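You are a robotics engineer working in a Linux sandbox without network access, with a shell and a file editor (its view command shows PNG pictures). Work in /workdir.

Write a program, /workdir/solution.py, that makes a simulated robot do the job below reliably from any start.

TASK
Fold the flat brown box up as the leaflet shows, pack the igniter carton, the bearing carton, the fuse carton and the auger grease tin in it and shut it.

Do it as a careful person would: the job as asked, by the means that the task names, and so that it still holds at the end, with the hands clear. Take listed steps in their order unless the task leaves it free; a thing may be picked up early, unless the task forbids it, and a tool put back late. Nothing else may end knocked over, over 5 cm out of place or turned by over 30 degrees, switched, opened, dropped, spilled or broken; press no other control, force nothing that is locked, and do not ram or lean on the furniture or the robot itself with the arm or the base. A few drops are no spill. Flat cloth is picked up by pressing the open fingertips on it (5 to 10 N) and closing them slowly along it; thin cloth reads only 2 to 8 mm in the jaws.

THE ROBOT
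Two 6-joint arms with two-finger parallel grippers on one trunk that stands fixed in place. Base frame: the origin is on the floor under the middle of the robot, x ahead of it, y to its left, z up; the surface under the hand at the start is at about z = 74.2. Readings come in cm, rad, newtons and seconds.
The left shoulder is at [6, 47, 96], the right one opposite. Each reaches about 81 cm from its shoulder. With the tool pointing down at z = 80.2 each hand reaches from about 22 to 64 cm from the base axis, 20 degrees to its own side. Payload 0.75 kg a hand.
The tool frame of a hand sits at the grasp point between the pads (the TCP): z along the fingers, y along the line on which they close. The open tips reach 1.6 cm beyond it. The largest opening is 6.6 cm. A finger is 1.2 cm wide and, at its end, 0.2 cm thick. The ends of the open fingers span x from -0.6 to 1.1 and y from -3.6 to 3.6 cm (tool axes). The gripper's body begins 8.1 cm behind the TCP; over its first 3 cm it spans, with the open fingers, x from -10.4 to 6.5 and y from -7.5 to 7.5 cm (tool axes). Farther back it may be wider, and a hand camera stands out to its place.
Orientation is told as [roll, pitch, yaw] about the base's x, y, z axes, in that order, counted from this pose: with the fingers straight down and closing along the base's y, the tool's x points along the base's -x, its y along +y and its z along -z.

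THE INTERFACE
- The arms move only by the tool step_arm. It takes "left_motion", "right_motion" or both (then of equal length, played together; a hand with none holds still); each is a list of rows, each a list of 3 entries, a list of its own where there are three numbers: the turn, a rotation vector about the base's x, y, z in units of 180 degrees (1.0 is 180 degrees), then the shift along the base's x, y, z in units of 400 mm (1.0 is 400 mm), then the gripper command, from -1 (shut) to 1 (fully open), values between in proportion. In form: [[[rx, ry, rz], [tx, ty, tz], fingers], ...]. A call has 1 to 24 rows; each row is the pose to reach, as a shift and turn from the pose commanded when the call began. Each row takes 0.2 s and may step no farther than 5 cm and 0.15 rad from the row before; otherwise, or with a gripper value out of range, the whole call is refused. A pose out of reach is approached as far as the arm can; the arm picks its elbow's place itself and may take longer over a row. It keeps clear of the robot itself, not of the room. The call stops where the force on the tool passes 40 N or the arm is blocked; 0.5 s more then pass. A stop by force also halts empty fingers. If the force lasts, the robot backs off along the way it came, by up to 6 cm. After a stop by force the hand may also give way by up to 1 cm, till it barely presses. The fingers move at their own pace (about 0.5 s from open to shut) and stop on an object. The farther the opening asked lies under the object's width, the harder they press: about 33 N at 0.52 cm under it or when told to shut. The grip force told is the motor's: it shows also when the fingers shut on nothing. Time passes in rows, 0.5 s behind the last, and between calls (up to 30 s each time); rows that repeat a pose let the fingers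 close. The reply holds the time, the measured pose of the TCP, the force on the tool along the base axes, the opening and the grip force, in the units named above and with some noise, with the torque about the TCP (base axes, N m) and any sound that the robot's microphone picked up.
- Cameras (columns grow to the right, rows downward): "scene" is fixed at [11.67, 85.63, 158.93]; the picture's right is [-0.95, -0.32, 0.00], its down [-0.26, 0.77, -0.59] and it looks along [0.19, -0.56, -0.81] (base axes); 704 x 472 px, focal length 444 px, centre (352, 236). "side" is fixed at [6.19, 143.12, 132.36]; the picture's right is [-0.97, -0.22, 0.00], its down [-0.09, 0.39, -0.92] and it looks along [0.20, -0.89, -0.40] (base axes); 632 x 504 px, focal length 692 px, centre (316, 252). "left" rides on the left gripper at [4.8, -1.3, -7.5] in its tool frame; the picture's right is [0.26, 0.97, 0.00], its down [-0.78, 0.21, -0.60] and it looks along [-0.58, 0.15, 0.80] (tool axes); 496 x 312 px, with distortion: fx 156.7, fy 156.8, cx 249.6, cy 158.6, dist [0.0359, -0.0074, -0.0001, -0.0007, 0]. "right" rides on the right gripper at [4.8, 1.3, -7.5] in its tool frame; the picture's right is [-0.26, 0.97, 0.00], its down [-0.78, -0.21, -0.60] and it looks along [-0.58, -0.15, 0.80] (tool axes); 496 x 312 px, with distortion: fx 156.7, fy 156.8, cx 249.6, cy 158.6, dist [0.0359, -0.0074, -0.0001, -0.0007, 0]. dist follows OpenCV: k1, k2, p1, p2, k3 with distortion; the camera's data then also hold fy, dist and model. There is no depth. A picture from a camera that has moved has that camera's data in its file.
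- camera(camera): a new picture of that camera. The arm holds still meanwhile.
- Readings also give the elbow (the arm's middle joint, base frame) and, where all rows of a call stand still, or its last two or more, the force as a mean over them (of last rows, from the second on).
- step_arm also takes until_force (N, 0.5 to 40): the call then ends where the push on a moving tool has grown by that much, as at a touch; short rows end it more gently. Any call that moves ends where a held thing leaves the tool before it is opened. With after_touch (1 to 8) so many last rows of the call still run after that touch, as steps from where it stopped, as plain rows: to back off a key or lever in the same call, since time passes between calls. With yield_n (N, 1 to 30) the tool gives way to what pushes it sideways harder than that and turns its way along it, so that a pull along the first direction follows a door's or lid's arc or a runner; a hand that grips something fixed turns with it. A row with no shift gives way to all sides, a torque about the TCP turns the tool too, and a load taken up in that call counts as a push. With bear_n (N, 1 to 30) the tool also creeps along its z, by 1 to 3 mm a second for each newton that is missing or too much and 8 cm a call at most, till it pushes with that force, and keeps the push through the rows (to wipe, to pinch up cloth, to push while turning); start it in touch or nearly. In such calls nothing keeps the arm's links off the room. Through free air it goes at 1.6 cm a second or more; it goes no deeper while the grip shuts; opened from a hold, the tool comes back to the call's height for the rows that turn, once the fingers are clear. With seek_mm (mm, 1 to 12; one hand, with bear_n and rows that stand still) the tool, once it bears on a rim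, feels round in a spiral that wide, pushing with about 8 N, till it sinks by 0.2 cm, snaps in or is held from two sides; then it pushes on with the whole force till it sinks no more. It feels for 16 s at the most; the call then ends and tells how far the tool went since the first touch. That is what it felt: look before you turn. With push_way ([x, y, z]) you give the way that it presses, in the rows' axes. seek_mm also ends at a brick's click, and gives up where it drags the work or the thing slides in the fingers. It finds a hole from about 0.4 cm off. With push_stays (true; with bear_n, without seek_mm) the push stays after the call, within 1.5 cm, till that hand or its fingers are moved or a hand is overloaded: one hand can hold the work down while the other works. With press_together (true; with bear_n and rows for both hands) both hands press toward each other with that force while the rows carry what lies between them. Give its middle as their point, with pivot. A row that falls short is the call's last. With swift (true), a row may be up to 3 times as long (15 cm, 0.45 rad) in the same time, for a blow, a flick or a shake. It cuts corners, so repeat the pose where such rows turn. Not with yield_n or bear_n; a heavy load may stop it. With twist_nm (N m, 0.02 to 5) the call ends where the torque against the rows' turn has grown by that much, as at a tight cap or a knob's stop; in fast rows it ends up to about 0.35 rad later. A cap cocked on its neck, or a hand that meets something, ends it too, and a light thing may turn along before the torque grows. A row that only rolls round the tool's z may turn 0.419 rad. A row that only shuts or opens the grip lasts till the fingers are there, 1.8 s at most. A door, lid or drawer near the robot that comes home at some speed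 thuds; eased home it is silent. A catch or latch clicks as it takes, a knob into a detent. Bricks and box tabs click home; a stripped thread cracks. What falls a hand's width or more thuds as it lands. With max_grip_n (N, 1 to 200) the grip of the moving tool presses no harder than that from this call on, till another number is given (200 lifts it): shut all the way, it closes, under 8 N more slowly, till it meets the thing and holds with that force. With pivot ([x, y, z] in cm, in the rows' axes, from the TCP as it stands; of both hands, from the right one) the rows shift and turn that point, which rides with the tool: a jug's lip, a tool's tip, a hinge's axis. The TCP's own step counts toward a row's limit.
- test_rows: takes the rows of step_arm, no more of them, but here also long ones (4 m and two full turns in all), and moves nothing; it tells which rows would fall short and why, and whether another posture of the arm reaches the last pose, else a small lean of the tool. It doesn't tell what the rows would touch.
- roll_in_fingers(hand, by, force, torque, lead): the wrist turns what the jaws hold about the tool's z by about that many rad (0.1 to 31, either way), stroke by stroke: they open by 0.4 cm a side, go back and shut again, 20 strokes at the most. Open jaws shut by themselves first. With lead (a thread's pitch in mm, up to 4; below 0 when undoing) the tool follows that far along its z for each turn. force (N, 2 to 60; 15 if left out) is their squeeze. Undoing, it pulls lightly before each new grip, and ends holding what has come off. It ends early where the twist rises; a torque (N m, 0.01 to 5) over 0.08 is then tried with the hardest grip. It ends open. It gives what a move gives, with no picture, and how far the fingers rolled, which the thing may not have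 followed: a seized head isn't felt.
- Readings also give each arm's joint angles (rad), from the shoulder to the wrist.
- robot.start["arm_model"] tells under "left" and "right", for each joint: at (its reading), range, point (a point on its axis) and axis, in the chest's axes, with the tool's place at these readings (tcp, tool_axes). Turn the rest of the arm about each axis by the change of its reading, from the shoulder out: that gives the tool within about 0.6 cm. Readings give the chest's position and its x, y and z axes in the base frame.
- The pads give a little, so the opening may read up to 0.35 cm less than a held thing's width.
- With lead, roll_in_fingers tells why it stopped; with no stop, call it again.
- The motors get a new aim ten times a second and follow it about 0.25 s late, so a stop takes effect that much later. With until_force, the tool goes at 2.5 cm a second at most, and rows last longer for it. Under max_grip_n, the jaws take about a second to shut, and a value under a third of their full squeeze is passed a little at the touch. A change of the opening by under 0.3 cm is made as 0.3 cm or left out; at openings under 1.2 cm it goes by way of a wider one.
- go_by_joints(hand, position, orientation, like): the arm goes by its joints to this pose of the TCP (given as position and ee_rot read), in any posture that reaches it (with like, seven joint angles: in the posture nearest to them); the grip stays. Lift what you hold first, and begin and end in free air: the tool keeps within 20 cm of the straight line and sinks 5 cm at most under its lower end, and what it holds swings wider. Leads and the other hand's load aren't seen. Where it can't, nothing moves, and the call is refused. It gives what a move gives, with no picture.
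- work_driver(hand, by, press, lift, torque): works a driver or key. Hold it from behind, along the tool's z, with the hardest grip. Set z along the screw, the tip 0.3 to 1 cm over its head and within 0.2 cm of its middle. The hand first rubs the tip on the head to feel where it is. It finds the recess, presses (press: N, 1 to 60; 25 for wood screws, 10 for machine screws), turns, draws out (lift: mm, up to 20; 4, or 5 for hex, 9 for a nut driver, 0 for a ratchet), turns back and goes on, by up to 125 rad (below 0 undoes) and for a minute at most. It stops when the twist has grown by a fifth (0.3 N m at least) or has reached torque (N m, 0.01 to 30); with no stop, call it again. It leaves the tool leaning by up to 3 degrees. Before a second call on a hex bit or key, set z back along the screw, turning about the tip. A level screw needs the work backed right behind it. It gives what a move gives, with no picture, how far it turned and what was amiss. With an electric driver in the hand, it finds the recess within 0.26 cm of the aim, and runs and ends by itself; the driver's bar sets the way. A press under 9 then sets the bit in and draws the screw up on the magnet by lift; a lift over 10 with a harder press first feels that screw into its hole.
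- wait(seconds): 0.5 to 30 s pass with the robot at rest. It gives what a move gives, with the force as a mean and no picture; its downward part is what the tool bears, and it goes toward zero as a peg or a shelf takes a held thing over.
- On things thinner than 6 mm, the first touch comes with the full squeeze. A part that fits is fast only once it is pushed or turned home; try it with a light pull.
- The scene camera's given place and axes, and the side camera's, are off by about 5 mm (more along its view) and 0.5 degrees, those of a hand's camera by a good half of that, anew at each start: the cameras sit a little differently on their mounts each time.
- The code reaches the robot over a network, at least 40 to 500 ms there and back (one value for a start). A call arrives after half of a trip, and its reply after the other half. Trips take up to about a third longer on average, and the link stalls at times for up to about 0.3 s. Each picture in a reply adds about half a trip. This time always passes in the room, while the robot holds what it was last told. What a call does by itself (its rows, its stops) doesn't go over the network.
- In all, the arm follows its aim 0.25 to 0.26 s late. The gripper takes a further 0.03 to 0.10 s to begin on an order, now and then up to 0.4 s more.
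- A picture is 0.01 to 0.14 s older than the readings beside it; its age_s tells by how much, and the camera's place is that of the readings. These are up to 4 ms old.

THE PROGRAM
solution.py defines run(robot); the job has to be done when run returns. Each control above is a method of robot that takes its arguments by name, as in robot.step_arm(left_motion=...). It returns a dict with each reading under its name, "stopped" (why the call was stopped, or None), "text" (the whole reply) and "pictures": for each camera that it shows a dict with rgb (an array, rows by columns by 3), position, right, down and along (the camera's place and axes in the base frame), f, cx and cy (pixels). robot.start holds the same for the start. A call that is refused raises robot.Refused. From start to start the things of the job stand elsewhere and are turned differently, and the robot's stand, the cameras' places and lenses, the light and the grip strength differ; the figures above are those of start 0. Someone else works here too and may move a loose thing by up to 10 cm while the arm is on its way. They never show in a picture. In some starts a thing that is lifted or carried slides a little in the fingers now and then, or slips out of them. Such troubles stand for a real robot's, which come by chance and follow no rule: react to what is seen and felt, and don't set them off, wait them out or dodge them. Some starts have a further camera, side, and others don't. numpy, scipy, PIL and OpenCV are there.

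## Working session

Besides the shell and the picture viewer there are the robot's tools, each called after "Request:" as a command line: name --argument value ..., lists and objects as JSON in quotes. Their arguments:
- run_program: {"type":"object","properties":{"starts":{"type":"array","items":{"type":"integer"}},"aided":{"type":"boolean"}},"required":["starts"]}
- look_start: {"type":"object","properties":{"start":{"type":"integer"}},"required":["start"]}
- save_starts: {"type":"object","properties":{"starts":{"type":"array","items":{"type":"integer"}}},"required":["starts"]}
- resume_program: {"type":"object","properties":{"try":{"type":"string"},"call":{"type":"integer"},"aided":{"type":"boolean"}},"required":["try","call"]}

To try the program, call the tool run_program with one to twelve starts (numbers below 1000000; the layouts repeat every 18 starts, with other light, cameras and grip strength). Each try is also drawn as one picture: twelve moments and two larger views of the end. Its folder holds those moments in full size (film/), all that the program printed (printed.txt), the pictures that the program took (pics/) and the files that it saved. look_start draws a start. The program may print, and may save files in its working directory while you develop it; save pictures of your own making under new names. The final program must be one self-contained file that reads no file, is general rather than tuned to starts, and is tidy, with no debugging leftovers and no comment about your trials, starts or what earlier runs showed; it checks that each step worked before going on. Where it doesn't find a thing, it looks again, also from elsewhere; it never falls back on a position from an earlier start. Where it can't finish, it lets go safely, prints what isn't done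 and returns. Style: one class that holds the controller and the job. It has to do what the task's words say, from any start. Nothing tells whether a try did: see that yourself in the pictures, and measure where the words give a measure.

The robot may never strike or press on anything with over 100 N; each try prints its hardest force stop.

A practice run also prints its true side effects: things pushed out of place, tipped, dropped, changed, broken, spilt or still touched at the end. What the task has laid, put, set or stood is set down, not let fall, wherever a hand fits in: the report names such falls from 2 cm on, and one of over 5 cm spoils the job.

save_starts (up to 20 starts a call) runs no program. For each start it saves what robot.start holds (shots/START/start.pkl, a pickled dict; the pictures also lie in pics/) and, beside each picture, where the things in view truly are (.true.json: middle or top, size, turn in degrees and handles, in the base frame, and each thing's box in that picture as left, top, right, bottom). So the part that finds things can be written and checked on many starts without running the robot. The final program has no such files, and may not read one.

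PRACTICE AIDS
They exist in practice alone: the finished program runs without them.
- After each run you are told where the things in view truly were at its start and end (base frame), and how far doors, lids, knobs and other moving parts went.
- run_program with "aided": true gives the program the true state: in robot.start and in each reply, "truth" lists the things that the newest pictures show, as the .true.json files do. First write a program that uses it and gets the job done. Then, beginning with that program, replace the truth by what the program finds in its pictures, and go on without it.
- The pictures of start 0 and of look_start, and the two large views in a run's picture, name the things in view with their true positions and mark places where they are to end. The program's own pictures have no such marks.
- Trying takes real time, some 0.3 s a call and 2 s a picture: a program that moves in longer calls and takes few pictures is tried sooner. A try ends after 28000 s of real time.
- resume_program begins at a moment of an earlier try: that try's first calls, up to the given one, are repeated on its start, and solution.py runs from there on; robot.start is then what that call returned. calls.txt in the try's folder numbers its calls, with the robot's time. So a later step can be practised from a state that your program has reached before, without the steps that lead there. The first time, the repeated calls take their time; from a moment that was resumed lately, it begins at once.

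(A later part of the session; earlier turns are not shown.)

```bash
cd /workdir && wc -l src/*.py && cat src/0_head.py src/1_arms.py
```

```text
  105 src/0_head.py
  259 src/1_arms.py
  287 src/2_sight.py
  251 src/3_goods.py
  156 src/4_sides.py
  161 src/5_front.py
  182 src/6_lid.py
   43 src/9_tail.py
 1444 total
import re
from contextlib import suppress
from types import SimpleNamespace

import cv2
import numpy as np
from scipy.linalg import block_diag

HANDS = ('left', 'right')
X, Y, Z = np.eye(3)
JOINTS = [0, 1, 3, 4, 5, 6]
STIFFNESS = np.array([180., 280, 280, 60, 110, 20])
OPEN = 6.6
TABLE = 74.2
CARD = 0.3
GOODS_GRIP = 9
FIRM = 10.5
TIN = 'auger grease tin'
# Length, width and height of each thing to pack, and the length and width of its label or lid.
GOODS = {'igniter carton': (11.0, 3.2, 2.2, 10.0, 2.7), 'bearing carton': (4.6, 4.6, 2.0, 4.1, 3.6),
         'fuse carton': (6.2, 3.8, 2.0, 5.8, 3.2), TIN: (4.8, 4.8, 2.1, 4.8, 4.8)}
# Where each goes in the box.
SLOTS = {'igniter carton': (-2.7, 4.6, 0), 'bearing carton': (5.9, 3.7, 0), 'fuse carton': (-3.5, -3, 0), TIN: (4, -3, 0)}


def vec(*a):
    return np.array(a, float)


def unit(v):
    return np.asarray(v, float) / np.linalg.norm(v)


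def turn(rotvec):
    return cv2.Rodrigues(np.asarray(rotvec, float))[0]


def rotvec(R):
    return cv2.Rodrigues(R)[0].ravel()


def rot(axis, degrees):
    return turn(unit(axis) * np.radians(degrees))


def cs(degrees):
    return np.cos(np.radians(degrees)), np.sin(np.radians(degrees))


def tool(yaw, lean_y=0, lean_x=0):
    """Fingers down and turned by yaw, then swung to point toward +y, then toward +x."""
    return rot(Y, -lean_x) @ rot(X, lean_y) @ rot(Z, yaw) @ np.diag([-1., 1, -1])


def changed(way, **values):
    return SimpleNamespace(**{**vars(way), **values})


def mirrored(half):
    return half + [(-u, v) for u, v in half[::-1]]


def blank():
    """The blank's panels: name, parent, a point on the crease, the way out from it, and the outline."""
    panels = [('floor', None, (0, 0), (0, 0), mirrored([(10.15, -9.15), (10.15, 9.15)])),
              ('front', 'floor', (0, -9.15), (0, -1), mirrored([(10.3, -14.05), (10.3, -9.15)])),
              ('rim', 'front', (0, -14.05), (0, -1), mirrored([(9.85, -14.73), (9.85, -14.05)])),
              ('inner', 'rim', (0, -14.73), (0, -1), mirrored([(3.8, -19.3), (4.05, -19.6), (7.25, -19.6), (7.5, -19.3), (9.53, -19.3), (9.85, -14.73)])),
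              ('back', 'floor', (0, 9.15), (0, 1), mirrored([(10.3, 9.15), (10.3, 14.09)])),
              ('lid', 'back', (0, 14.09), (0, 1), mirrored([(9.67, 14.09), (9.67, 31.4)])),
              ('flap', 'lid', (0, 31.4), (0, 1), mirrored([(9.1, 31.4), (8.1, 35.4)]))]
    for m, end in ((1, 'far '), (-1, 'near ')):
        for name, parent, crease, way, outline in (
                ('side', 'floor', (10.15, 0), (1, 0), [(10.15, -8.8), (15.08, -8.8), (15.08, 8.8), (10.15, 8.8)]),
                ('front ear', end + 'side', (0, -8.8), (0, -1), [(10.45, -8.8), (10.45, -14.7), (13.85, -14.7), (14.87, -12.85), (14.87, -8.8)]),
                ('back ear', end + 'side', (0, 8.8), (0, 1), [(10.45, 8.8), (14.87, 8.8), (14.87, 12.7), (13.85, 14.53), (10.45, 14.53)]),
                ('wing', 'lid', (9.67, 0), (1, 0), [(9.67, 14.6), (11, 15.2), (12.5, 16.9), (13.8, 19.3), (13.8, 29.1), (9.67, 30.7)])):
            panels.append((end + name, parent, np.multiply(crease, (m, 1)), np.multiply(way, (m, 1)), np.multiply(outline, (m, 1))[::m]))
    return panels


PANELS = blank()
STATE = ['x', 'y', 'yaw'] + [panel[0] for panel in PANELS[1:]]


class Trouble(Exception):
    """A step cannot be done."""


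class Part:
    def __init__(self, robot):
        self.robot = robot
        self.reply = robot.start
        self.arms = {hand: self.new_arm(hand) for hand in HANDS}
        self.carrying, self.clicks = False, 0
        self.cameras = {}
        for name, picture in robot.start['pictures'].items():
            self.cameras[name] = self.new_camera(name, picture)
        self.error_doubt = np.diag(np.concatenate([camera.doubt for camera in self.cameras.values()]) ** 2)
        self.errors = np.zeros(len(self.error_doubt))
        outlines = [self.outline(np.array(panel[4], float)) for panel in PANELS]
        self.owner = np.concatenate([[i] * len(points) for i, points in enumerate(outlines)])
        self.plain = np.vstack(outlines)
        self.box, self.doubt, self.last_seen = np.zeros((3, len(STATE)))
        self.goods, self.table_edge, self.overbend = {}, 23, 147
class Part:
    # ---------------------------------------------------------------- arm model
    def new_arm(self, hand):
        model = self.robot.start['arm_model'][hand]
        chest = np.array(self.robot.start['chest position'])
        u, _, vt = np.linalg.svd(np.array(model['tool_axes']).T)
        arm = SimpleNamespace(
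            hand=hand, zero=np.array(model['at'])[JOINTS], limits=np.array(model['range'])[JOINTS],
            points=np.array(model['point'])[JOINTS] + chest, axes=np.array([unit(model['axis'][j]) for j in JOINTS]),
            tcp=np.array(model['tcp']) + chest, tool=u @ vt, offset=np.zeros(6), shift=np.zeros(3),
            slack=np.zeros(6), bias=np.zeros(6), push=np.zeros(3), touch=np.zeros(3), grip=OPEN,
            doubt=np.diag(np.r_[[.5] * 3, [.02] * 3, np.radians([.15, .5, .4, .2, .2, .2])] ** 2))
        self.read(arm)
        p, R = self.forward(arm, arm.q)[:2]
        arm.aim, arm.goal = (p + Z, R), arm.q
        return arm

    def read(self, arm):
        arm.q = np.array(self.reply[arm.hand + '_joint angles'])[JOINTS]
        arm.force = np.array(self.reply[arm.hand + '_ft_force'])
        arm.width = self.reply[arm.hand + '_grip_width']

    def forward(self, arm, q):
        """Tool position, tool axes and Jacobian at these joint angles."""
        R, t, axes, points = np.eye(3), np.zeros(3), [], []
        for axis, point, angle in zip(arm.axes, arm.points, q - arm.zero):
            axes.append(R @ axis)
            points.append(R @ point + t)
            Q = turn(axis * angle)
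            t, R = t + R @ (point - Q @ point), R @ Q
        p = R @ arm.tcp + t
        return p, R @ arm.tool, np.vstack([np.cross(axes, p - np.array(points)).T, np.array(axes).T])

    def inverse(self, arm, p, R, q):
        """Joint angles near q for a tool pose, and what is left of the error in cm."""
        weight = vec(1, 1, 1, 20, 20, 20)
        for _ in range(80):
            P, Q, J = self.forward(arm, q)
            error = weight * np.r_[p - P, rotvec(R @ Q.T)]
            if np.abs(error).max() < 2e-3:
                break
            J = J * weight[:, None]
            step = np.linalg.solve(J.T @ J + 0.05 * np.eye(6), J.T @ error)
            q = q + step * min(1, 0.3 / np.abs(step).max())
        return q, np.abs(error).max()

    def true_pose(self, arm, q=None):
        p, R, _ = self.forward(arm, (arm.q if q is None else q) + arm.offset)
        return p + arm.shift, R

    def joints_for(self, arm, p, R, near=None):
        """Motor angles that put the real tool at a pose, or None where that is out of reach."""
        if near is None:
            wrist = p - 20 * R[:, 2] - arm.points[1]
            seed = vec(np.arctan2(wrist[1], wrist[0]) * np.sign(arm.axes[0, 2]), 0.5, 1.2, 0, 1.4, 0)
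            twist = self.forward(arm, seed)[1].T @ R
            seed[5] = np.arctan2(twist[1, 0], twist[0, 0]) * np.sign(arm.axes[5] @ arm.tool[:, 2])
        else:
            seed = near + arm.offset
        q, error = self.inverse(arm, p - arm.shift, R, seed)
        q = q - arm.offset
        if near is None:
            q[5] = (q[5] + np.pi) % (2 * np.pi) - np.pi
        inside = np.all((q > arm.limits[:, 0] + 0.03) & (q < arm.limits[:, 1] - 0.03))
        return q if inside and error < 0.05 and q[2] > 0.3 and q[4] > 0.12 else None

    def lag(self, arm, q):
        """How far the motors' aim has to lead the joints, for gravity and friction."""
        p, R, _ = self.forward(arm, q)
        out = [np.hypot(*(p - back * R[:, 2] - arm.points[1])[:2]) for back in (20, 11)]
        load = 2.75 * np.sin(q[1] + 0.197) + 0.043 * out[0] + 0.093 * out[1]
        friction = vec(.15, .13 * load, .48, .18, .22, .17)
        return arm.bias + np.radians(vec(0, -.15 * load, -.3, 0, .1, 0) + arm.slack * friction)

    def learn(self, arm, moved):
        """Kalman update of the commanded pose and the joints' sag from a stop in free air."""
        aimed = self.inverse(arm, *arm.aim, arm.q)[0]
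        _, R, J = self.forward(arm, aimed)
        J[3:] = R.T @ J[3:]
        H = np.hstack([-np.linalg.inv(J), np.eye(6)])
        noise = np.radians([.1, .25, .25, .2, .2, .2]) * np.where(moved, 1, [2, 6, 3, 2, 2, 2])
        P = arm.doubt + np.diag(np.r_[[.02] * 3, [.0005] * 3, np.radians([.05, .15, .15, .1, .1, .1])] ** 2)
        gain = P @ H.T @ np.linalg.inv(H @ P @ H.T + np.diag(noise ** 2))
        change = gain @ (aimed - arm.q - self.lag(arm, arm.q))
        arm.doubt = (np.eye(12) - gain @ H) @ P
        arm.aim = (arm.aim[0] + change[:3], arm.aim[1] @ turn(change[3:6]))
        arm.bias = arm.bias + change[6:]

    # ---------------------------------------------------------------- moving
    def waypoint(self, point, R, grip=None, push=(0, 0, 0), touch=1.6 * Z):
        """The hand's point touch, by default that between its fingertips, at a point in the box's frame."""
        R = self.axes @ R
        return SimpleNamespace(p=self.origin + self.axes @ vec(*point) - R @ touch, R=R, touch=touch, grip=grip,
                               push=self.axes @ vec(*push), q=None)

    def spot(self, point, R, side=None, width=0., grip=None, push=(0, 0, 0)):
        """A waypoint for the lowest corner of a fingertip; side names the finger by the way in which it lies."""
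        y = 0 if side is None else np.sign(R[:, 1] @ side) * width / 2
        return self.waypoint(point, R, grip, push, vec(-0.6 * np.clip(R[2, 0] * 10, -1, 1), y, 1.6))

    def grasp(self, point, along, across, grip=None, push=(0, 0, 0)):
        """A waypoint by the way that the fingers point and the way that they close."""
        z = unit(along)
        y = unit(across - z * (across @ z))
        return self.waypoint(point, np.column_stack([np.cross(y, z), y, z]), grip, push)

    def here(self, hand, shift=(0, 0, 0), grip=None):
        """A waypoint at the hand's present goal, shifted along the base axes, with no push."""
        arm = self.arms[hand]
        p, R = self.true_pose(arm, arm.goal)
        return SimpleNamespace(p=p + shift, R=R, touch=arm.touch, grip=grip, push=np.zeros(3), q=None)

    def plan(self, ways, step, swing):
        """Joint angles, grip, push and contact point of each hand for each row."""
        rows = {h: [] for h in ways}
        state = {h: (self.arms[h].goal, self.arms[h].grip, self.arms[h].push, self.arms[h].touch) for h in ways}
        for i in range(max(map(len, ways.values()))):
            ends = {h: way[min(i, len(way) - 1)] for h, way in ways.items()}
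            starts = {h: self.true_pose(self.arms[h], state[h][0]) for h in ways}
            count = 1
            for h, end in ends.items():
                angle = np.linalg.norm(rotvec(end.R @ starts[h][1].T))
                if end.q is not None:
                    angle = max(angle, np.abs(end.q - state[h][0]).max())
                count = max(count, int(max(np.linalg.norm(end.p - starts[h][0]) / step, angle / swing)) + 1)
            for h, end in ends.items():
                (q0, grip, push, touch), (p, R) = state[h], starts[h]
                q, w = q0, rotvec(end.R @ R.T)
                for f in np.arange(1, count + 1) / count:
                    if end.q is not None:
                        q = q0 + f * (end.q - q0)
                    else:
                        Q = turn(w * f) @ R
                        tip = (1 - f) * (p + R @ end.touch) + f * (end.p + end.R @ end.touch)
                        q = self.joints_for(self.arms[h], tip - Q @ end.touch, Q, q)
                    if q is None:
                        raise Trouble(f'the {h} hand cannot reach {end.p.round(1)}')
                    rows[h].append((q, grip if end.grip is None else end.grip, push + f * (end.push - push), end.touch))
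                state[h] = rows[h][-1]
        return rows

    def wind_up(self, arm):
        """How far each joint yields under the arm's push."""
        _, R, J = self.forward(arm, arm.goal + arm.offset)
        return J.T @ np.r_[arm.push, np.cross(R @ arm.touch, arm.push)] / 100 / STIFFNESS

    def motor_angles(self, arm):
        """Where the motors have to aim for the arm to stand at its goal and exert its push."""
        return arm.goal + self.lag(arm, arm.goal) + self.wind_up(arm)

    def aim_for(self, arm, q, grip, push, touch):
        """The next row. Friction is made up for along a joint's motion, or along a firm push where it hardly moves."""
        step = q - arm.goal
        arm.goal, arm.grip, arm.push, arm.touch = q, grip, push, touch
        arm.slack = np.clip(arm.slack + step / 0.002, -1, 1)
        if np.linalg.norm(push) > FIRM:
            arm.slack = np.where(np.abs(step) < 0.012, np.clip(self.wind_up(arm) / 0.005, -1, 1), arm.slack)
        return self.forward(arm, self.motor_angles(arm))[:2] + (grip,)

    def move(self, left=None, right=None, step=3., swing=0.12, dwell=1, free=(), **options):
        """Play waypoints on one or both hands. Hands named in free end in free air."""
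        ways = {h: w if isinstance(w, list) else [w] for h, w in zip(HANDS, (left, right)) if w is not None}
        plan = self.plan(ways, step, swing)
        arms = [self.arms[h] for h in ways]
        before = [arm.q for arm in arms]
        aims = [[self.aim_for(arm, *row) for row in plan[arm.hand] + plan[arm.hand][-1:] * dwell] for arm in arms]
        self.play([dict(zip(ways, row)) for row in zip(*aims)], options)
        for arm, q in zip(arms, before):
            if arm.hand in free:
                self.learn(arm, (np.abs(arm.slack) > 0.99) & ((arm.q - q) * arm.slack > 0.004))
                arm.goal = arm.q

    def play(self, aims, options):
        """Send aims to the motors. Card that merely shifts between the jaws doesn't end the motion."""
        while aims:
            rows, last = [], {h: self.arms[h].aim for h in aims[0]}
            for i, row in enumerate(aims):
                gaps = {h: (row[h][0] - p, rotvec(row[h][1] @ R.T)) for h, (p, R, *_) in last.items()}
                count = 1 + int(max(max(np.linalg.norm(d) / 4.9, np.linalg.norm(w) / 0.147) for d, w in gaps.values()))
                rows += [(i + int(f == 1), {h: (last[h][0] + f * d, turn(f * w) @ last[h][1], row[h][2])
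                                            for h, (d, w) in gaps.items()}) for f in np.arange(1, count + 1) / count]
                last = row
            rows = rows[:24]
            motions = {}
            for h in last:
                p0, R0 = self.arms[h].aim
                motions[h + '_motion'] = [[(rotvec(R @ R0.T) / np.pi).tolist(), ((p - p0) / 40).tolist(),
                                           float(np.clip(grip / 3.3 - 1, -1, 1))] for p, R, grip in (r[h] for _, r in rows)]
            text = self.call('step_arm', **motions, **options)['text']
            slipped = re.search(r'stopped in row (\d+).*held thing left', text)
            short = [float(cm) + 15 * float(rad) for cm, rad in re.findall(r'short by ([\d.]+) cm and ([\d.]+) rad', text)]
            if self.reply['stopped']:
                for arm in self.arms.values():
                    arm.aim = self.forward(arm, arm.q)[:2]
                    arm.doubt[:6, :6] += np.diag([.05] * 3 + [.0001] * 3)
                if not slipped or self.carrying:
                    for arm in self.arms.values():
                        arm.goal, arm.push = arm.q, np.zeros(3)
                    raise Trouble(self.reply['stopped'])
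                idle = {h: (*self.forward(arm, self.motor_angles(arm))[:2], arm.grip) for h, arm in self.arms.items()}
                aims = [{**idle, **row} for row in aims[max(0, rows[int(slipped[1]) - 1][0] - 1):]]
                continue
            for h, (p, R, _) in rows[-1][1].items():
                self.arms[h].aim = (p, R)
                self.arms[h].doubt[:6, :6] += bool(short) * np.diag([1.] * 3 + [.001] * 3)
            if max(short, default=0) > 1.5:
                for h in last:
                    self.arms[h].goal, self.arms[h].push = self.arms[h].q, np.zeros(3)
                raise Trouble('a hand fell short of its aim')
            aims = aims[rows[-1][0]:]

    def call(self, name, **arguments):
        self.reply = getattr(self.robot, name)(**arguments)
        self.clicks += str(self.reply.get('heard')).count('click')
        if 'left_joint angles' in self.reply:
            for arm in self.arms.values():
                self.read(arm)
        return self.reply

    def raised(self, way, rise, grip=None):
        return changed(way, p=way.p + rise * Z, push=np.zeros(3), grip=grip, q=None)

    def travel(self, left=None, right=None, height=9., **options):
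        """Rise till the fingertips are height over the table, swing over and sink to the waypoints."""
        ways = {}
        for hand, way in zip(HANDS, (left, right)):
            if way is not None:
                now, level = self.here(hand), TABLE + height + 1.6
                over = self.raised(way, max(0, level - way.p[2]), way.grip)
                over.q = self.joints_for(self.arms[hand], over.p, over.R)
                if over.q is None:
                    raise Trouble(f'the {hand} hand cannot reach {over.p.round(1)}')
                ways[hand] = [self.raised(now, max(0, level - now.p[2])), over, way]
        self.move(**ways, step=4, swing=0.14, free=list(ways), **options)

    def approach(self, ways, gaps=(4, 1.5, 0.6), height=9., **options):
        """Come to just over the waypoints that ways() gives, in stages that each correct the aim, with a look on the way."""
        for _ in range(4):
            before = ways()
            self.travel(**{h: self.raised(w, gaps[0], w.grip) for h, w in before.items()}, height=height, **options)
            self.look(glance=True)
            if all(np.linalg.norm(w.p - before[h].p) < 1.2 for h, w in ways().items()):
                break
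        for gap in gaps[1:]:
            self.move(**{h: self.raised(w, gap) for h, w in ways().items()}, free=list(before))

    def tip(self, hand):
        """Where a hand's point of contact is, in the box's frame."""
        p, R = self.true_pose(self.arms[hand])
        return self.axes.T @ (p + R @ self.arms[hand].touch - self.origin)

    def anchored(self, hand, way):
        """A waypoint's posture and push, at the place where the hand has come to rest."""
        return changed(way, p=self.origin + self.axes @ self.tip(hand) - way.R @ way.touch - 0.03 * Z)

    def bear(self, **ways):
        """Set fingertips down softly, then push as the waypoints say from where they came to rest."""
        self.move(**{h: changed(w, push=6 * unit(w.push)) for h, w in ways.items()})
        self.move(**{h: self.anchored(h, w) for h, w in ways.items()})
```

```bash
cd /workdir && cat src/9_tail.py dev.py build.py ed.py L.sh
```

```text
class Part:
    # ---------------------------------------------------------------- the job
    def attempt(self, what, step, done, tries=3):
        """Repeat a step till it is seen to be done."""
        for _ in range(tries):
            if done():
                return
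            try:
                step()
            except Trouble as trouble:
                self.recover(trouble)
        if not done():
            raise Trouble(f'{what} did not succeed')

    def recover(self, trouble):
        self.back_off()
        self.look(*HANDS)

    def prepare(self):
        self.survey()
        standing = np.where(np.equal(STATE, 'far side'), 90., 0)
        self.stations = {'far': self.station(32.5, 7.3, 4), 'near': self.station(39.7, 5, 0.5, 8, standing)}
        self.free_line = min(-19, self.stations['near'][1] - 22.5)

    def far_side(self):
        self.drag(self.stations['far'])
        self.calibrate()
        self.fold_side('far')

    def near_side(self):
        self.fold_side('near')

    def front_ears(self):
        self.fold_ears('front', 7)

    def back_ears(self):
        self.fold_ears('back', 1)

    def shut(self):
        self.attempt('shutting the lid', self.shut_lid, self.is_shut, 4)

    def run(self):
        self.prepare()
import pickle,time,traceback,sys,glob,json
from full import *
np.set_printoptions(precision=2,suppress=True,linewidth=200)
NAMES={'front':'front wall','rim':'wall top','inner':'inner wall','back':'back wall','lid':'lid','flap':'lid flap'}
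for a,b in(('far','right'),('near','left')): NAMES.update({a+' side':b+' side',a+' front ear':b+' front ear',a+' back ear':b+' back ear',a+' wing':b+' lid wing'})
SHORT=dict(zip(STATE,'x y yaw FW WT IW BW L LF fS fFE fBE fW nS nFE nBE nW'.split()))
class Dev(BoxPacker):
    def __init__(s,robot):
        if len(robot.start.get('pictures',{}))<3: robot.start['pictures']=pickle.load(open('/workdir/shots/4/start.pkl','rb'))['pictures']
        super().__init__(robot)
    def dev(s,resume=None):
        s.out=open('log.txt','w'); s.n=0; s.seen={}; s.shown={}; s.t0=time.time()
        s.done=[]
        if resume=='auto':
            resume=None; sig=np.r_[s.arms['left'].q,s.arms['right'].q]; best=.012
            for f in sorted(glob.glob('/workdir/runs/*/sig_*.json'))[::-1][:600]:
                d=np.abs(np.array(json.load(open(f)))-sig).max()
                if d<best-.0005: best=d; resume=(f.split('/')[-2],int(f.split('_')[-1][:-5]))
            s.log('resume',resume,best)
        if resume: s.__dict__.update(pickle.load(open('/workdir/runs/%s/state_%d.pkl'%resume,'rb')))
        s.note(s.reply); return s
    def save(s,tag=''):
        json.dump(np.r_[s.arms['left'].q,s.arms['right'].q].tolist(),open('sig_%d.json'%s.n,'w'))
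        pickle.dump({k:v for k,v in s.__dict__.items() if k not in('robot','out','reply','t0','shown','survey_views','plain','owner')},open('state_%d.pkl'%s.n,'wb')); s.log('==',tag,'saved',s.n,'clock',s.reply.get('clock'),'real',round(time.time()-s.t0))
    def log(s,*a): print(*a,file=s.out,flush=True)
    def note(s,r):
        for t in r.get('truth',[]): s.seen[t['name'].replace('flat brown box ','').replace('flat brown box','box')]=dict(t,n=s.n)
    def call(s,name,**k):
        r=super().call(name,**k); s.n+=1; s.note(r)
        extra=[l for l in r['text'].split('\n') if l and not l.startswith(("stops so","left_",'right_','chest','clock','left joints','right joints','picture','camera'))]
        print(s.n,name,sys._getframe(2).f_code.co_name,{h:(s.tipof(h).round(1).tolist(),s.arms[h].force.round().tolist(),s.arms[h].width) for h in HANDS},s.truths(),file=open('texts.txt','a'))
        if extra and name!='camera': s.log('   >>',s.n,' | '.join(extra)[:160])
        return r
    def tipof(s,h):
        a=s.arms[h]; p,R=s.true_pose(a); return s.axes.T@(p+R@a.touch-s.origin)
    def true_state(s):
        t=s.seen.get('box'); 
        if not t: return None
        yaw=t['yaw']
        for n,sg in(('front wall',-1),('back wall',1)):
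            if n in s.seen:
                y=np.degrees(np.arctan2(sg*s.seen[n]['axis'][1],sg*s.seen[n]['axis'][0]))
                if abs(y-yaw)<1: yaw=(y+yaw)/2; break
        return np.array([*t['centre'][:2],yaw]+[s.seen.get(NAMES[n],{}).get('now',0) for n in STATE[3:]])
    def truths(s):
        T=s.true_state()
        return '' if T is None else ' '.join(f'{SHORT[n]}={v:.3g}' for n,v in zip(STATE,T) if abs(v)>.9)+f" tilt={s.seen['box']['tilt']}"*(s.seen['box']['tilt']>0)
    def compare(s,views,tag=''):
        T=s.true_state(); o=[]
        for i,n in enumerate(STATE[3:],3):
            stale='?' if T is not None and s.seen.get(NAMES[n],{}).get('n',0)<s.n-4 else ''
            e=0 if T is None else s.box[i]-T[i]
            if abs(s.box[i]-s.shown.get(n,0))>3 or abs(e-s.shown.get(n+'e',0))>4 and not stale:
                o.append(f'{SHORT[n]}={s.box[i]:.0f}'+(f'~{s.doubt[i]:.0f}' if s.doubt[i]>2.5 else '')+(f'({T[i]:.0f}{stale})' if abs(e)>2.5 else '')); s.shown[n]=s.box[i]; s.shown[n+'e']=e
        s.log(f'#{s.n} {tag}',*s.box[:3].round(1),'' if T is None else 'e'+str((s.box[:3]-T[:3]).round(1)),f'q={s.borne_out(views):.2f}',*o)
    def fit(s,views,tune=False):
        before=s.box.copy(),s.doubt.copy(); ok=super().fit(views,tune); f=sys._getframe(1)
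        while f.f_code.co_name in('look','watch','fit','watch_lid'): f=f.f_back
        T=s.true_state(); e=np.zeros(3) if T is None else s.box[:3]-T[:3]; last=getattr(s,'last_e',e); s.last_e=e
        if f.f_code.co_name!='approach' or not ok or np.any(np.abs(e-last)>(.3,.3,1)) or np.abs(s.box-before[0])[3:].max()>6 or np.abs(s.box-before[0])[:2].max()>1: s.compare(views,f.f_code.co_name+('' if ok else ' BAD'))
        pickle.dump(([(v.camera.name,v.q,v.K,v.rgb.astype('u1')) for v in views],before,s.box,s.errors,s.true_state()),open(f'fit_{s.n}.pkl','wb'))
        return ok
    def play(s,aims,o):
        k=getattr(s,'fine',0)
        if not k: return super().play(aims,o)
        for i in range(0,len(aims),k): super().play(aims[i:i+k],o)
    def stages(s,*fs):
        try:
            for f in fs:
                f=f if isinstance(f,tuple) else (f,)
                if f[0].__name__ in s.done: continue
                f[0](*f[1:]); s.done.append(f[0].__name__); s.save(f[0].__name__+str(f[1:] or ''))
        except Exception as e: s.log('FAILED',repr(e),[f'{f.name}:{f.lineno}' for f in traceback.extract_tb(e.__traceback__)[1:]]); s.log(s.truths())
    def everything(s,last='shut'):
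        L=[s.prepare,s.clear_the_table,s.far_side,s.near_side,s.front_ears,s.fold_front,s.back_ears,s.lid_up,s.wings,s.pack,s.shut]
        s.stages(*L[:[f.__name__ for f in L].index(last)+1])
    def recover(s,t):
        s.log('TROUBLE',s.n,str(t)[:90],[f'{f.name}:{f.lineno}' for f in traceback.extract_tb(t.__traceback__)[1:-1]],s.truths())
        if getattr(s,'strict',0): raise RuntimeError('strict')
        super().recover(t)
import glob,re
parts=[open(f).read() for f in sorted(glob.glob('/workdir/src/*.py'))]
s=parts[0].replace('class Part:','class BoxPacker:').rstrip()+'\n'
for p in parts[1:]: s+='\n'+p.split('class Part:\n',1)[1].rstrip()+'\n'
s+='\n\ndef run(robot):\n    BoxPacker(robot).run()\n'
open('/workdir/full.py','w').write(s)
"""ed.py: rep(file, old, new) helper"""
import glob
def rep(key,old,new):
    f=glob.glob(f'/workdir/src/{key}*.py')[0]; s=open(f).read()
    assert s.count(old)==1,(s.count(old),old)
    open(f,'w').write(s.replace(old,new))
def fn(key,name,new):
    """replace a whole method"""
    import re
    f=glob.glob(f'/workdir/src/{key}*.py')[0]; s=open(f).read()
    m=re.search(r'^    def %s\(.*?(?=^    def |^    # ---|^    @|\Z)'%name,s,re.S|re.M); assert m,name
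    tail='\n' if m.end()<len(s) else ''
    open(f,'w').write(s[:m.start()]+(new.strip('\n')+'\n'+tail if new.strip() else '')+s[m.end():])
cd /workdir; for d in $(ls -d runs/* | tail -${1:-1}); do echo $d; cut -c1-${2:-230} $d/log.txt | sed 's/ clock None//; s/(the readings are from after the stop); the commanded pose is now the measured one//'; done
```

```bash
cd /workdir && cat src/2_sight.py
```

```text
class Part:
    # ---------------------------------------------------------------- cameras
    def new_camera(self, name, picture):
        """A camera's mount, and which of the errors to be measured are its own and its arm's."""
        arm = self.arms.get(name)
        p, R = self.forward(arm, arm.q)[:2] if arm else (np.zeros(3), np.eye(3))
        u, _, vt = np.linalg.svd(np.column_stack([picture[k] for k in ('right', 'down', 'along')]))
        doubt = np.r_[[.7] * 3, np.radians([.6] * 3)]
        if arm:
            doubt = np.r_[doubt / 2, [.15] * 3, np.radians([1.5, 1, 1, 3, 2, 3])]
        first = sum(len(camera.doubt) for camera in self.cameras.values())
        return SimpleNamespace(name=name, arm=arm, place=R.T @ (picture['position'] - p), axes=R.T @ u @ vt,
                               doubt=doubt, errors=first + np.arange(len(doubt)))

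    def new_view(self, name, picture):
        """A picture without distortion. Its sign is 1 on card, -1 off it and 0 where that can't be told."""
        K = np.array([[picture['f'], 0, picture['cx'] - .5], [0, picture.get('fy', picture['f']), picture['cy'] - .5], Z])
        rgb = picture['rgb'].astype(np.float32)
        if 'dist' in picture:
            rgb = cv2.undistort(rgb, K, np.array(picture['dist'], float))
        rgb = cv2.GaussianBlur(rgb, (0, 0), 0.8)
        red, green, blue = np.log(rgb + 8).transpose(2, 0, 1)
        a, b, light = red - green, green - blue, rgb.max(2)
        card = (light > 40) & (b > 0.13) & (b < 0.8) & (a > 0.03) & (a < b + 0.1)
        other = ~card & (a + b < 0.2) & (light > np.where(a + b < -0.12, 45, 85))
        camera = self.cameras[name]
        return SimpleNamespace(camera=camera, q=camera.arm.q if camera.arm else None, K=K, rgb=rgb, nudge=np.zeros(6),
                               warmth=rgb[..., 0] - rgb[..., 2], sign=card.astype(np.float32) - other)

    def views(self, *names):
        return [self.new_view(name, self.call('camera', camera=name)['pictures'][name]) for name in names or self.cameras]

    def view_pose(self, view, change=0):
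        camera, error = view.camera, self.errors[view.camera.errors] + change
        p, R = camera.place + error[:3], turn(error[3:6]) @ camera.axes
        if camera.arm:
            P, Q, _ = self.forward(camera.arm, view.q + error[9:])
            p, R = P + error[6:9] + Q @ p, Q @ R
        return p + R @ view.nudge[:3], R @ turn(view.nudge[3:])

    def project(self, view, points, pose=None):
        p, R = pose or self.view_pose(view)
        seen = (points - p) @ R @ view.K.T
        return seen[..., :2] / np.maximum(seen[..., 2:], 0.5), seen[..., 2]

    def from_above(self, view, image, centre, half, height, cell):
        """What a picture shows on a level square about centre, and where each cell of it is."""
        steps = np.arange(-half, half + cell / 2, cell)
        x, y = np.meshgrid(centre[0] + steps, centre[1] + steps)
        pixels, depth = self.project(view, np.dstack([x, y, np.full_like(x, TABLE + height)]))
        pixels[depth < 1] = -9
        return cv2.remap(image, pixels.astype(np.float32), None, cv2.INTER_LINEAR), np.dstack([x, y])

    # ---------------------------------------------------------------- the box's model
    @property
    def origin(self):
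        return vec(*self.box[:2], TABLE)

    @property
    def axes(self):
        return rot(Z, self.box[2])

    def angle(self, name):
        return self.box[STATE.index(name)]

    def expect(self, name, value, doubt):
        self.box[STATE.index(name)], self.doubt[STATE.index(name)] = value, doubt

    def outline(self, corners):
        """Points along a panel's edges: u, v, the edge's direction and whether it is clear of the corners."""
        points = []
        for a, b in zip(corners, np.roll(corners, -1, 0)):
            steps = np.linspace(0, 1, int(np.linalg.norm(b - a) / 0.55) + 2)[:-1]
            points += [(*(a + s * (b - a)), *unit(b - a), s > 0) for s in steps]
        return np.array(points)

    def shape(self, box):
        """Where the edge points of all panels are in the room, and their panels' axes."""
        frames = {'floor': (rot(Z, box[2]), vec(box[0], box[1], TABLE + CARD / 2))}
        for (name, parent, crease, way, _), angle in zip(PANELS[1:], box[3:]):
            (R, t), Q, crease = frames[parent], rot(vec(way[1], -way[0], 0), angle), vec(*crease, 0)
            frames[name] = R @ Q, t + R @ (crease - Q @ crease)
        R, t = (np.array(part)[self.owner] for part in zip(*frames.values()))
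        return t + R[:, :, 0] * self.plain[:, :1] + R[:, :, 1] * self.plain[:, 1:2], R

    def silhouette(self, view, points, R, pose=None):
        pixels, depth = self.project(view, points[:, None] + vec(-.5, .5)[:, None] * CARD * R[:, None, :, 2], pose)
        mask = np.zeros(view.sign.shape, np.uint8)
        pixels, ahead = np.round(pixels * 4).astype(np.int32), depth.min(1) > 0.5
        for i in range(len(PANELS)):
            corners = pixels[ahead & (self.owner == i)].reshape(-1, 2)
            if len(corners):
                cv2.fillConvexPoly(mask, cv2.convexHull(corners), 1, shift=2)
        return mask

    def edges(self, view, points, R, reach):
        """Match the model's silhouette to card edges within reach pixels.

        Gives the matched points' numbers, their offsets to the card's face, and slopes whose product with
        a point in the camera's axes is its distance from its edge in pixels. Notes in the view which points
        the picture bears out (1) or gainsays (-1)."""
        pose = self.view_pose(view)
        along = R[:, :, 0] * self.plain[:, 2:3] + R[:, :, 1] * self.plain[:, 3:4]
        out = np.cross(along, points - pose[0])
        out *= np.sign(np.sum(out * np.cross(along, R[:, :, 2]), 1))[:, None]
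        face = CARD / 2 * np.sign(np.sum(out * R[:, :, 2], 1))[:, None] * R[:, :, 2]
        pixels, depth = self.project(view, points + face, pose)
        normal = (out @ pose[1])[:, :2]
        normal /= np.linalg.norm(normal, axis=1, keepdims=True) + 1e-9

        def profile(image, steps, border=0):
            at = (pixels[:, None] + steps[:, None] * normal[:, None]).astype(np.float32)
            return cv2.remap(image, at, None, cv2.INTER_LINEAR, borderValue=border)

        exposed = profile(self.silhouette(view, points, R, pose), vec(2, 4, 6), 1).max(1) == 0
        exposed &= (depth > 3) & (self.plain[:, 4] > 0)
        steps = np.arange(-reach - 4, reach + 4.1, 0.5)
        warmth, sign = profile(view.warmth, steps), profile(view.sign, steps)
        inside, outside = profile(view.sign, vec(-3, 3)).T
        view.verdict = exposed * np.where(inside * outside < -0.8, np.sign(inside), -1. * (inside * outside > 0.8))
        ray = points - pose[0]
        behind = pose[0][0] + ray[:, 0] * (pose[0][2] - TABLE) / np.maximum(-ray[:, 2], 1)
        view.verdict[(behind < self.table_edge + 1.5) & (outside > 0)] = 0
        drop = warmth[:, 7:-9] - warmth[:, 9:-7]
        peak = np.zeros(drop.shape, bool)
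        peak[:, 1:-1] = (drop[:, 1:-1] >= drop[:, :-2]) & (drop[:, 1:-1] > drop[:, 2:])
        peak &= (sign[:, 3:-13] > .9) & (sign[:, 14:-2] < -.9) & (sign[:, 16:] < -.9)
        score = drop * peak / (1 + (steps[8:-8] / reach) ** 2)
        which = np.flatnonzero(exposed & (score.max(1) > 3))
        best = score[which].argmax(1)
        before, top, after = (drop[which, best + k] for k in (-1, 0, 1))
        offset = steps[8:-8][best] + (before - after) / (before - 2 * top + after) / 4 - 0.15
        found = pixels[which] + offset[:, None] * normal[which]
        lines = np.column_stack([normal[which], -np.sum(normal[which] * found, 1)])
        return which, face[which], lines @ view.K / depth[which, None]

    def adjust(self, views, expected, reaches, tune):
        """Fit the box's state, and with tune the cameras' and arms' errors too, to the edges in views."""
        free = np.flatnonzero(self.doubt)
        tuned = slice(len(free), len(free) + len(self.errors))
        firmness = block_diag(np.diag(self.doubt[free] ** -2), np.linalg.inv(self.error_doubt),
                              *[np.diag(np.r_[[.06] * 3, [.002] * 3] ** -2)] * len(views))
        prior = np.r_[expected[free], self.errors, np.zeros(6 * len(views))]
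        for reach in reaches:
            points, R = self.shape(self.box)
            moves = np.array([self.shape(self.box + .01 * e)[0] - points for e in np.eye(len(STATE))[free]]) / .01
            rows, gaps = [], []
            for i, view in enumerate(views):
                which, face, slopes = self.edges(view, points, R, reach)
                p, Q = self.view_pose(view)
                seen = (points[which] + face - p) @ Q
                J, twist = np.zeros((len(which), len(prior))), -np.hstack([slopes, np.cross(seen, slopes)])
                J[:, :len(free)] = np.sum(moves[:, which] * (slopes @ Q.T), 2).T
                for k, change in zip(view.camera.errors, 1e-4 * np.eye(len(view.camera.errors))) if tune else ():
                    moved, turned = self.view_pose(view, change)
                    J[:, tuned.start + k] = twist @ np.r_[(moved - p) @ Q, rotvec(Q.T @ turned)] / 1e-4
                J[:, tuned.stop + 6 * i:][:, :6] = twist
                rows.append(J)
                gaps.append(np.sum(slopes * seen, 1))
            J, gap = np.vstack(rows), np.concatenate(gaps)
            now = np.concatenate([self.box[free], self.errors] + [view.nudge for view in views])
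            step = np.zeros(len(now))
            for scale in reach / vec(2, 4, 6, 6):
                weight = 0.25 / (scale ** 2 + (gap + J @ step) ** 2)
                spread = np.linalg.inv((J.T * weight) @ J + firmness)
                step = -spread @ (J.T @ (weight * gap) + firmness @ (now - prior))
            now += step
            self.box[free], self.errors = now[:len(free)], now[tuned]
            for view, nudge in zip(views, now[tuned.stop:].reshape(-1, 6)):
                view.nudge = nudge
        self.doubt[free] = np.sqrt(np.diag(spread))[:len(free)]
        self.error_doubt = (spread + spread.T)[tuned, tuned] / 2
        for hand, arm in self.arms.items():
            arm.shift, arm.offset = np.split(self.errors[self.cameras[hand].errors[6:]], [3])

    def slide_into_place(self, views, expected):
        """Search about a state in coarse steps for the silhouette that covers most card and least else."""
        poses = [self.view_pose(view) for view in views]
        free = np.flatnonzero(self.doubt > np.r_[.7, .7, [3] * (len(STATE) - 2)])

        def rated(box):
            points, R = self.shape(box)
            cover = sum(cv2.sumElems(v.sign * self.silhouette(v, points, R, pose))[0] for v, pose in zip(views, poses))
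            return SimpleNamespace(worth=cover - 40 * np.sum(((box - expected)[free] / self.doubt[free]) ** 2), box=box, expected=expected)

        ways = list(np.diag(self.doubt)[free])
        for a, b in (('back', 'lid'), ('front', 'inner')):
            if STATE.index(a) in free and STATE.index(b) in free:
                ways.append(self.doubt[STATE.index(a)] * (np.equal(STATE, a) - 1.25 * np.equal(STATE, b)))
        best = rated(expected.copy())
        for size in (1, 1, .5, .5, .25, .25, .12, .12):
            for way in ways:
                best = max([best] + [rated(best.box + size * k * way) for k in (-2, -1, 1, 2)], key=lambda trial: trial.worth)
        return best

    def borne_out(self, views, *names):
        """The share of the silhouette (of the named panels) that the pictures confirm."""
        mine = np.isin(self.owner, [i for i, panel in enumerate(PANELS) if panel[0] in names or not names])
        verdicts = np.array([view.verdict[mine] for view in views])
        return np.sum(verdicts > 0) / (np.sum(verdicts != 0) + 3)

    def fit(self, views, tune=False):
        """Bring the box's state up to date. It may be as expected or as last seen, and it may have been moved."""
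        expected, doubt, errors = self.box.copy(), self.doubt.copy(), (self.errors, self.error_doubt)
        doubt[3:] = np.where(doubt[3:] > 0, np.hypot(doubt[3:], 2), 0)
        unchanged = np.where((doubt > 3) & (np.abs(self.last_seen - expected) > 15), self.last_seen, expected)
        unchanged[:3] = expected[:3]
        for off in (vec(1, 1, 3), vec(5, 5, 12)):
            self.doubt = np.r_[np.maximum(doubt[:3], off), doubt[3:]]
            best = self.slide_into_place(views, expected)
            if np.any(unchanged != expected):
                other = self.slide_into_place(views, unchanged)
                best = other if other.worth > best.worth + 60 else best
            self.box = best.box
            self.adjust(views, best.expected, (12, 8, 5, 3, 3), tune)
            if self.borne_out(views) > 0.7:
                self.last_seen = self.box.copy()
                return True
            self.errors, self.error_doubt = errors
            for view in views:
                view.nudge = np.zeros(6)
        self.box, self.doubt = expected, doubt
        return False

    def find_blank(self, views):
        """Search the whole table for the flat blank, and take a first measure of the arms' errors on it."""
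        signs, places = zip(*(self.from_above(view, view.sign, (40, 20), 60, CARD, 1.) for view in views))
        best = (-np.inf,)
        for yaw in range(-180, 180, 4):
            pattern = np.zeros((81, 81), np.float32)
            for panel in PANELS:
                cv2.fillPoly(pattern, [np.round(np.array(panel[4]) @ rot(Z, yaw)[:2, :2].T + 40).astype(np.int32)], 1)
            pattern = 1.5 * pattern - 0.5 * cv2.dilate(pattern, np.ones((7, 7)))
            _, score, _, (column, row) = cv2.minMaxLoc(cv2.filter2D(sum(signs), -1, pattern, borderType=cv2.BORDER_CONSTANT))
            best = max(best, (score, *places[0][row, column], yaw))
        self.box[:3], self.doubt[:3] = best[1:], (4, 4, 8)
        self.adjust(views, self.box.copy(), (26, 22, 18, 14, 10, 7, 5, 3, 3), True)
        return self.borne_out(views) > 0.7

    # ---------------------------------------------------------------- seeing the goods and the table
    def sightings(self, view, name, centre, half, rise):
        """Misfit, x, y and yaw of white labels with a carton's size and rim colour, or of the tin's green lid."""
        height, size, cell = GOODS[name][2], GOODS[name][3:], 0.12
        rgb, places = self.from_above(view, view.rgb, centre, half, rise + height, cell)
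        red, green, blue = rgb.transpose(2, 0, 1)
        image = cv2.morphologyEx(green - np.maximum(red, blue) if name == TIN else rgb.min(2), cv2.MORPH_CLOSE, np.ones((5, 5)))
        for level in range(12, 70, 6) if name == TIN else range(90, 250, 10):
            for contour in cv2.findContours((image > level).astype(np.uint8), cv2.RETR_EXTERNAL, cv2.CHAIN_APPROX_NONE)[0]:
                middle, sides, yaw = cv2.minAreaRect(contour)
                if min(sides) * cell < 1.5:
                    continue
                full = cv2.contourArea(contour) / np.prod(sides)
                misfit = np.abs(np.sort(sides)[::-1] * cell - size).sum() + 4 * abs(full - (0.785 if name == TIN else 0.95))
                ring = np.round(middle + (contour[:, 0] - middle) * 1.12).astype(int).clip(0, len(rgb) - 1)
                r, g, b = np.median(rgb[ring[:, 1], ring[:, 0]], 0)
                rimmed = {'igniter carton': r > 1.12 * g, 'bearing carton': b > 1.04 * r, 'fuse carton': g > 1.1 * b and r < 1.3 * g}
                if misfit < 1.1 and rimmed.get(name, True):
                    yield (misfit, *(places[0, 0] + cell * np.array(middle)), yaw + 90 * (sides[1] > sides[0]))

    def find_good(self, views, name, centre, half, rise=0.):
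        """Where a thing lies (x, y, yaw) by the view that shows it best, or None."""
        found = [(misfit + np.linalg.norm(self.view_pose(view)[0] - (x, y, TABLE)) / 40, x, y, yaw)
                 for view in views for misfit, x, y, yaw in self.sightings(view, name, centre, half, rise)]
        return np.array(min(found)[1:]) if found else None

    def map_table(self, views):
        """Note the outlines of the table's top and of the leaflet's foot."""
        top, paper = 0, 0
        for view in views:
            rgb, places = self.from_above(view, view.rgb, (45, 0), 60, 0, 0.5)
            red, green, blue = rgb.transpose(2, 0, 1)
            top += 1 * ((blue > 1.08 * red) & (blue > 1.02 * green) & (blue > 60))
            paper += 1 * ((red > 0.97 * blue) & (red < 1.3 * blue) & (red > 120))

        def hull(mask):
            mask = cv2.morphologyEx(mask.astype(np.uint8), cv2.MORPH_OPEN, np.ones((7, 7)))
            contours = cv2.findContours(mask, cv2.RETR_EXTERNAL, cv2.CHAIN_APPROX_SIMPLE)[0]
            column, row = cv2.convexHull(max(contours, key=cv2.contourArea, default=np.int32([[[-1, -1]]])))[:, 0].T
            return places[row, column].astype(np.float32)

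        self.table = hull(top > 1)
        self.table_edge = self.table[:, 0].min()
        self.leaflet = hull((paper > top) & (places[..., 0] > 42) & (places[..., 1] > -20) & (places[..., 1] < 55))

    def inside(self, polygon, points):
        """How far each point lies inside a polygon."""
        return np.array([cv2.pointPolygonTest(np.float32(polygon), (float(p[0]), float(p[1])), True) for p in points])
```

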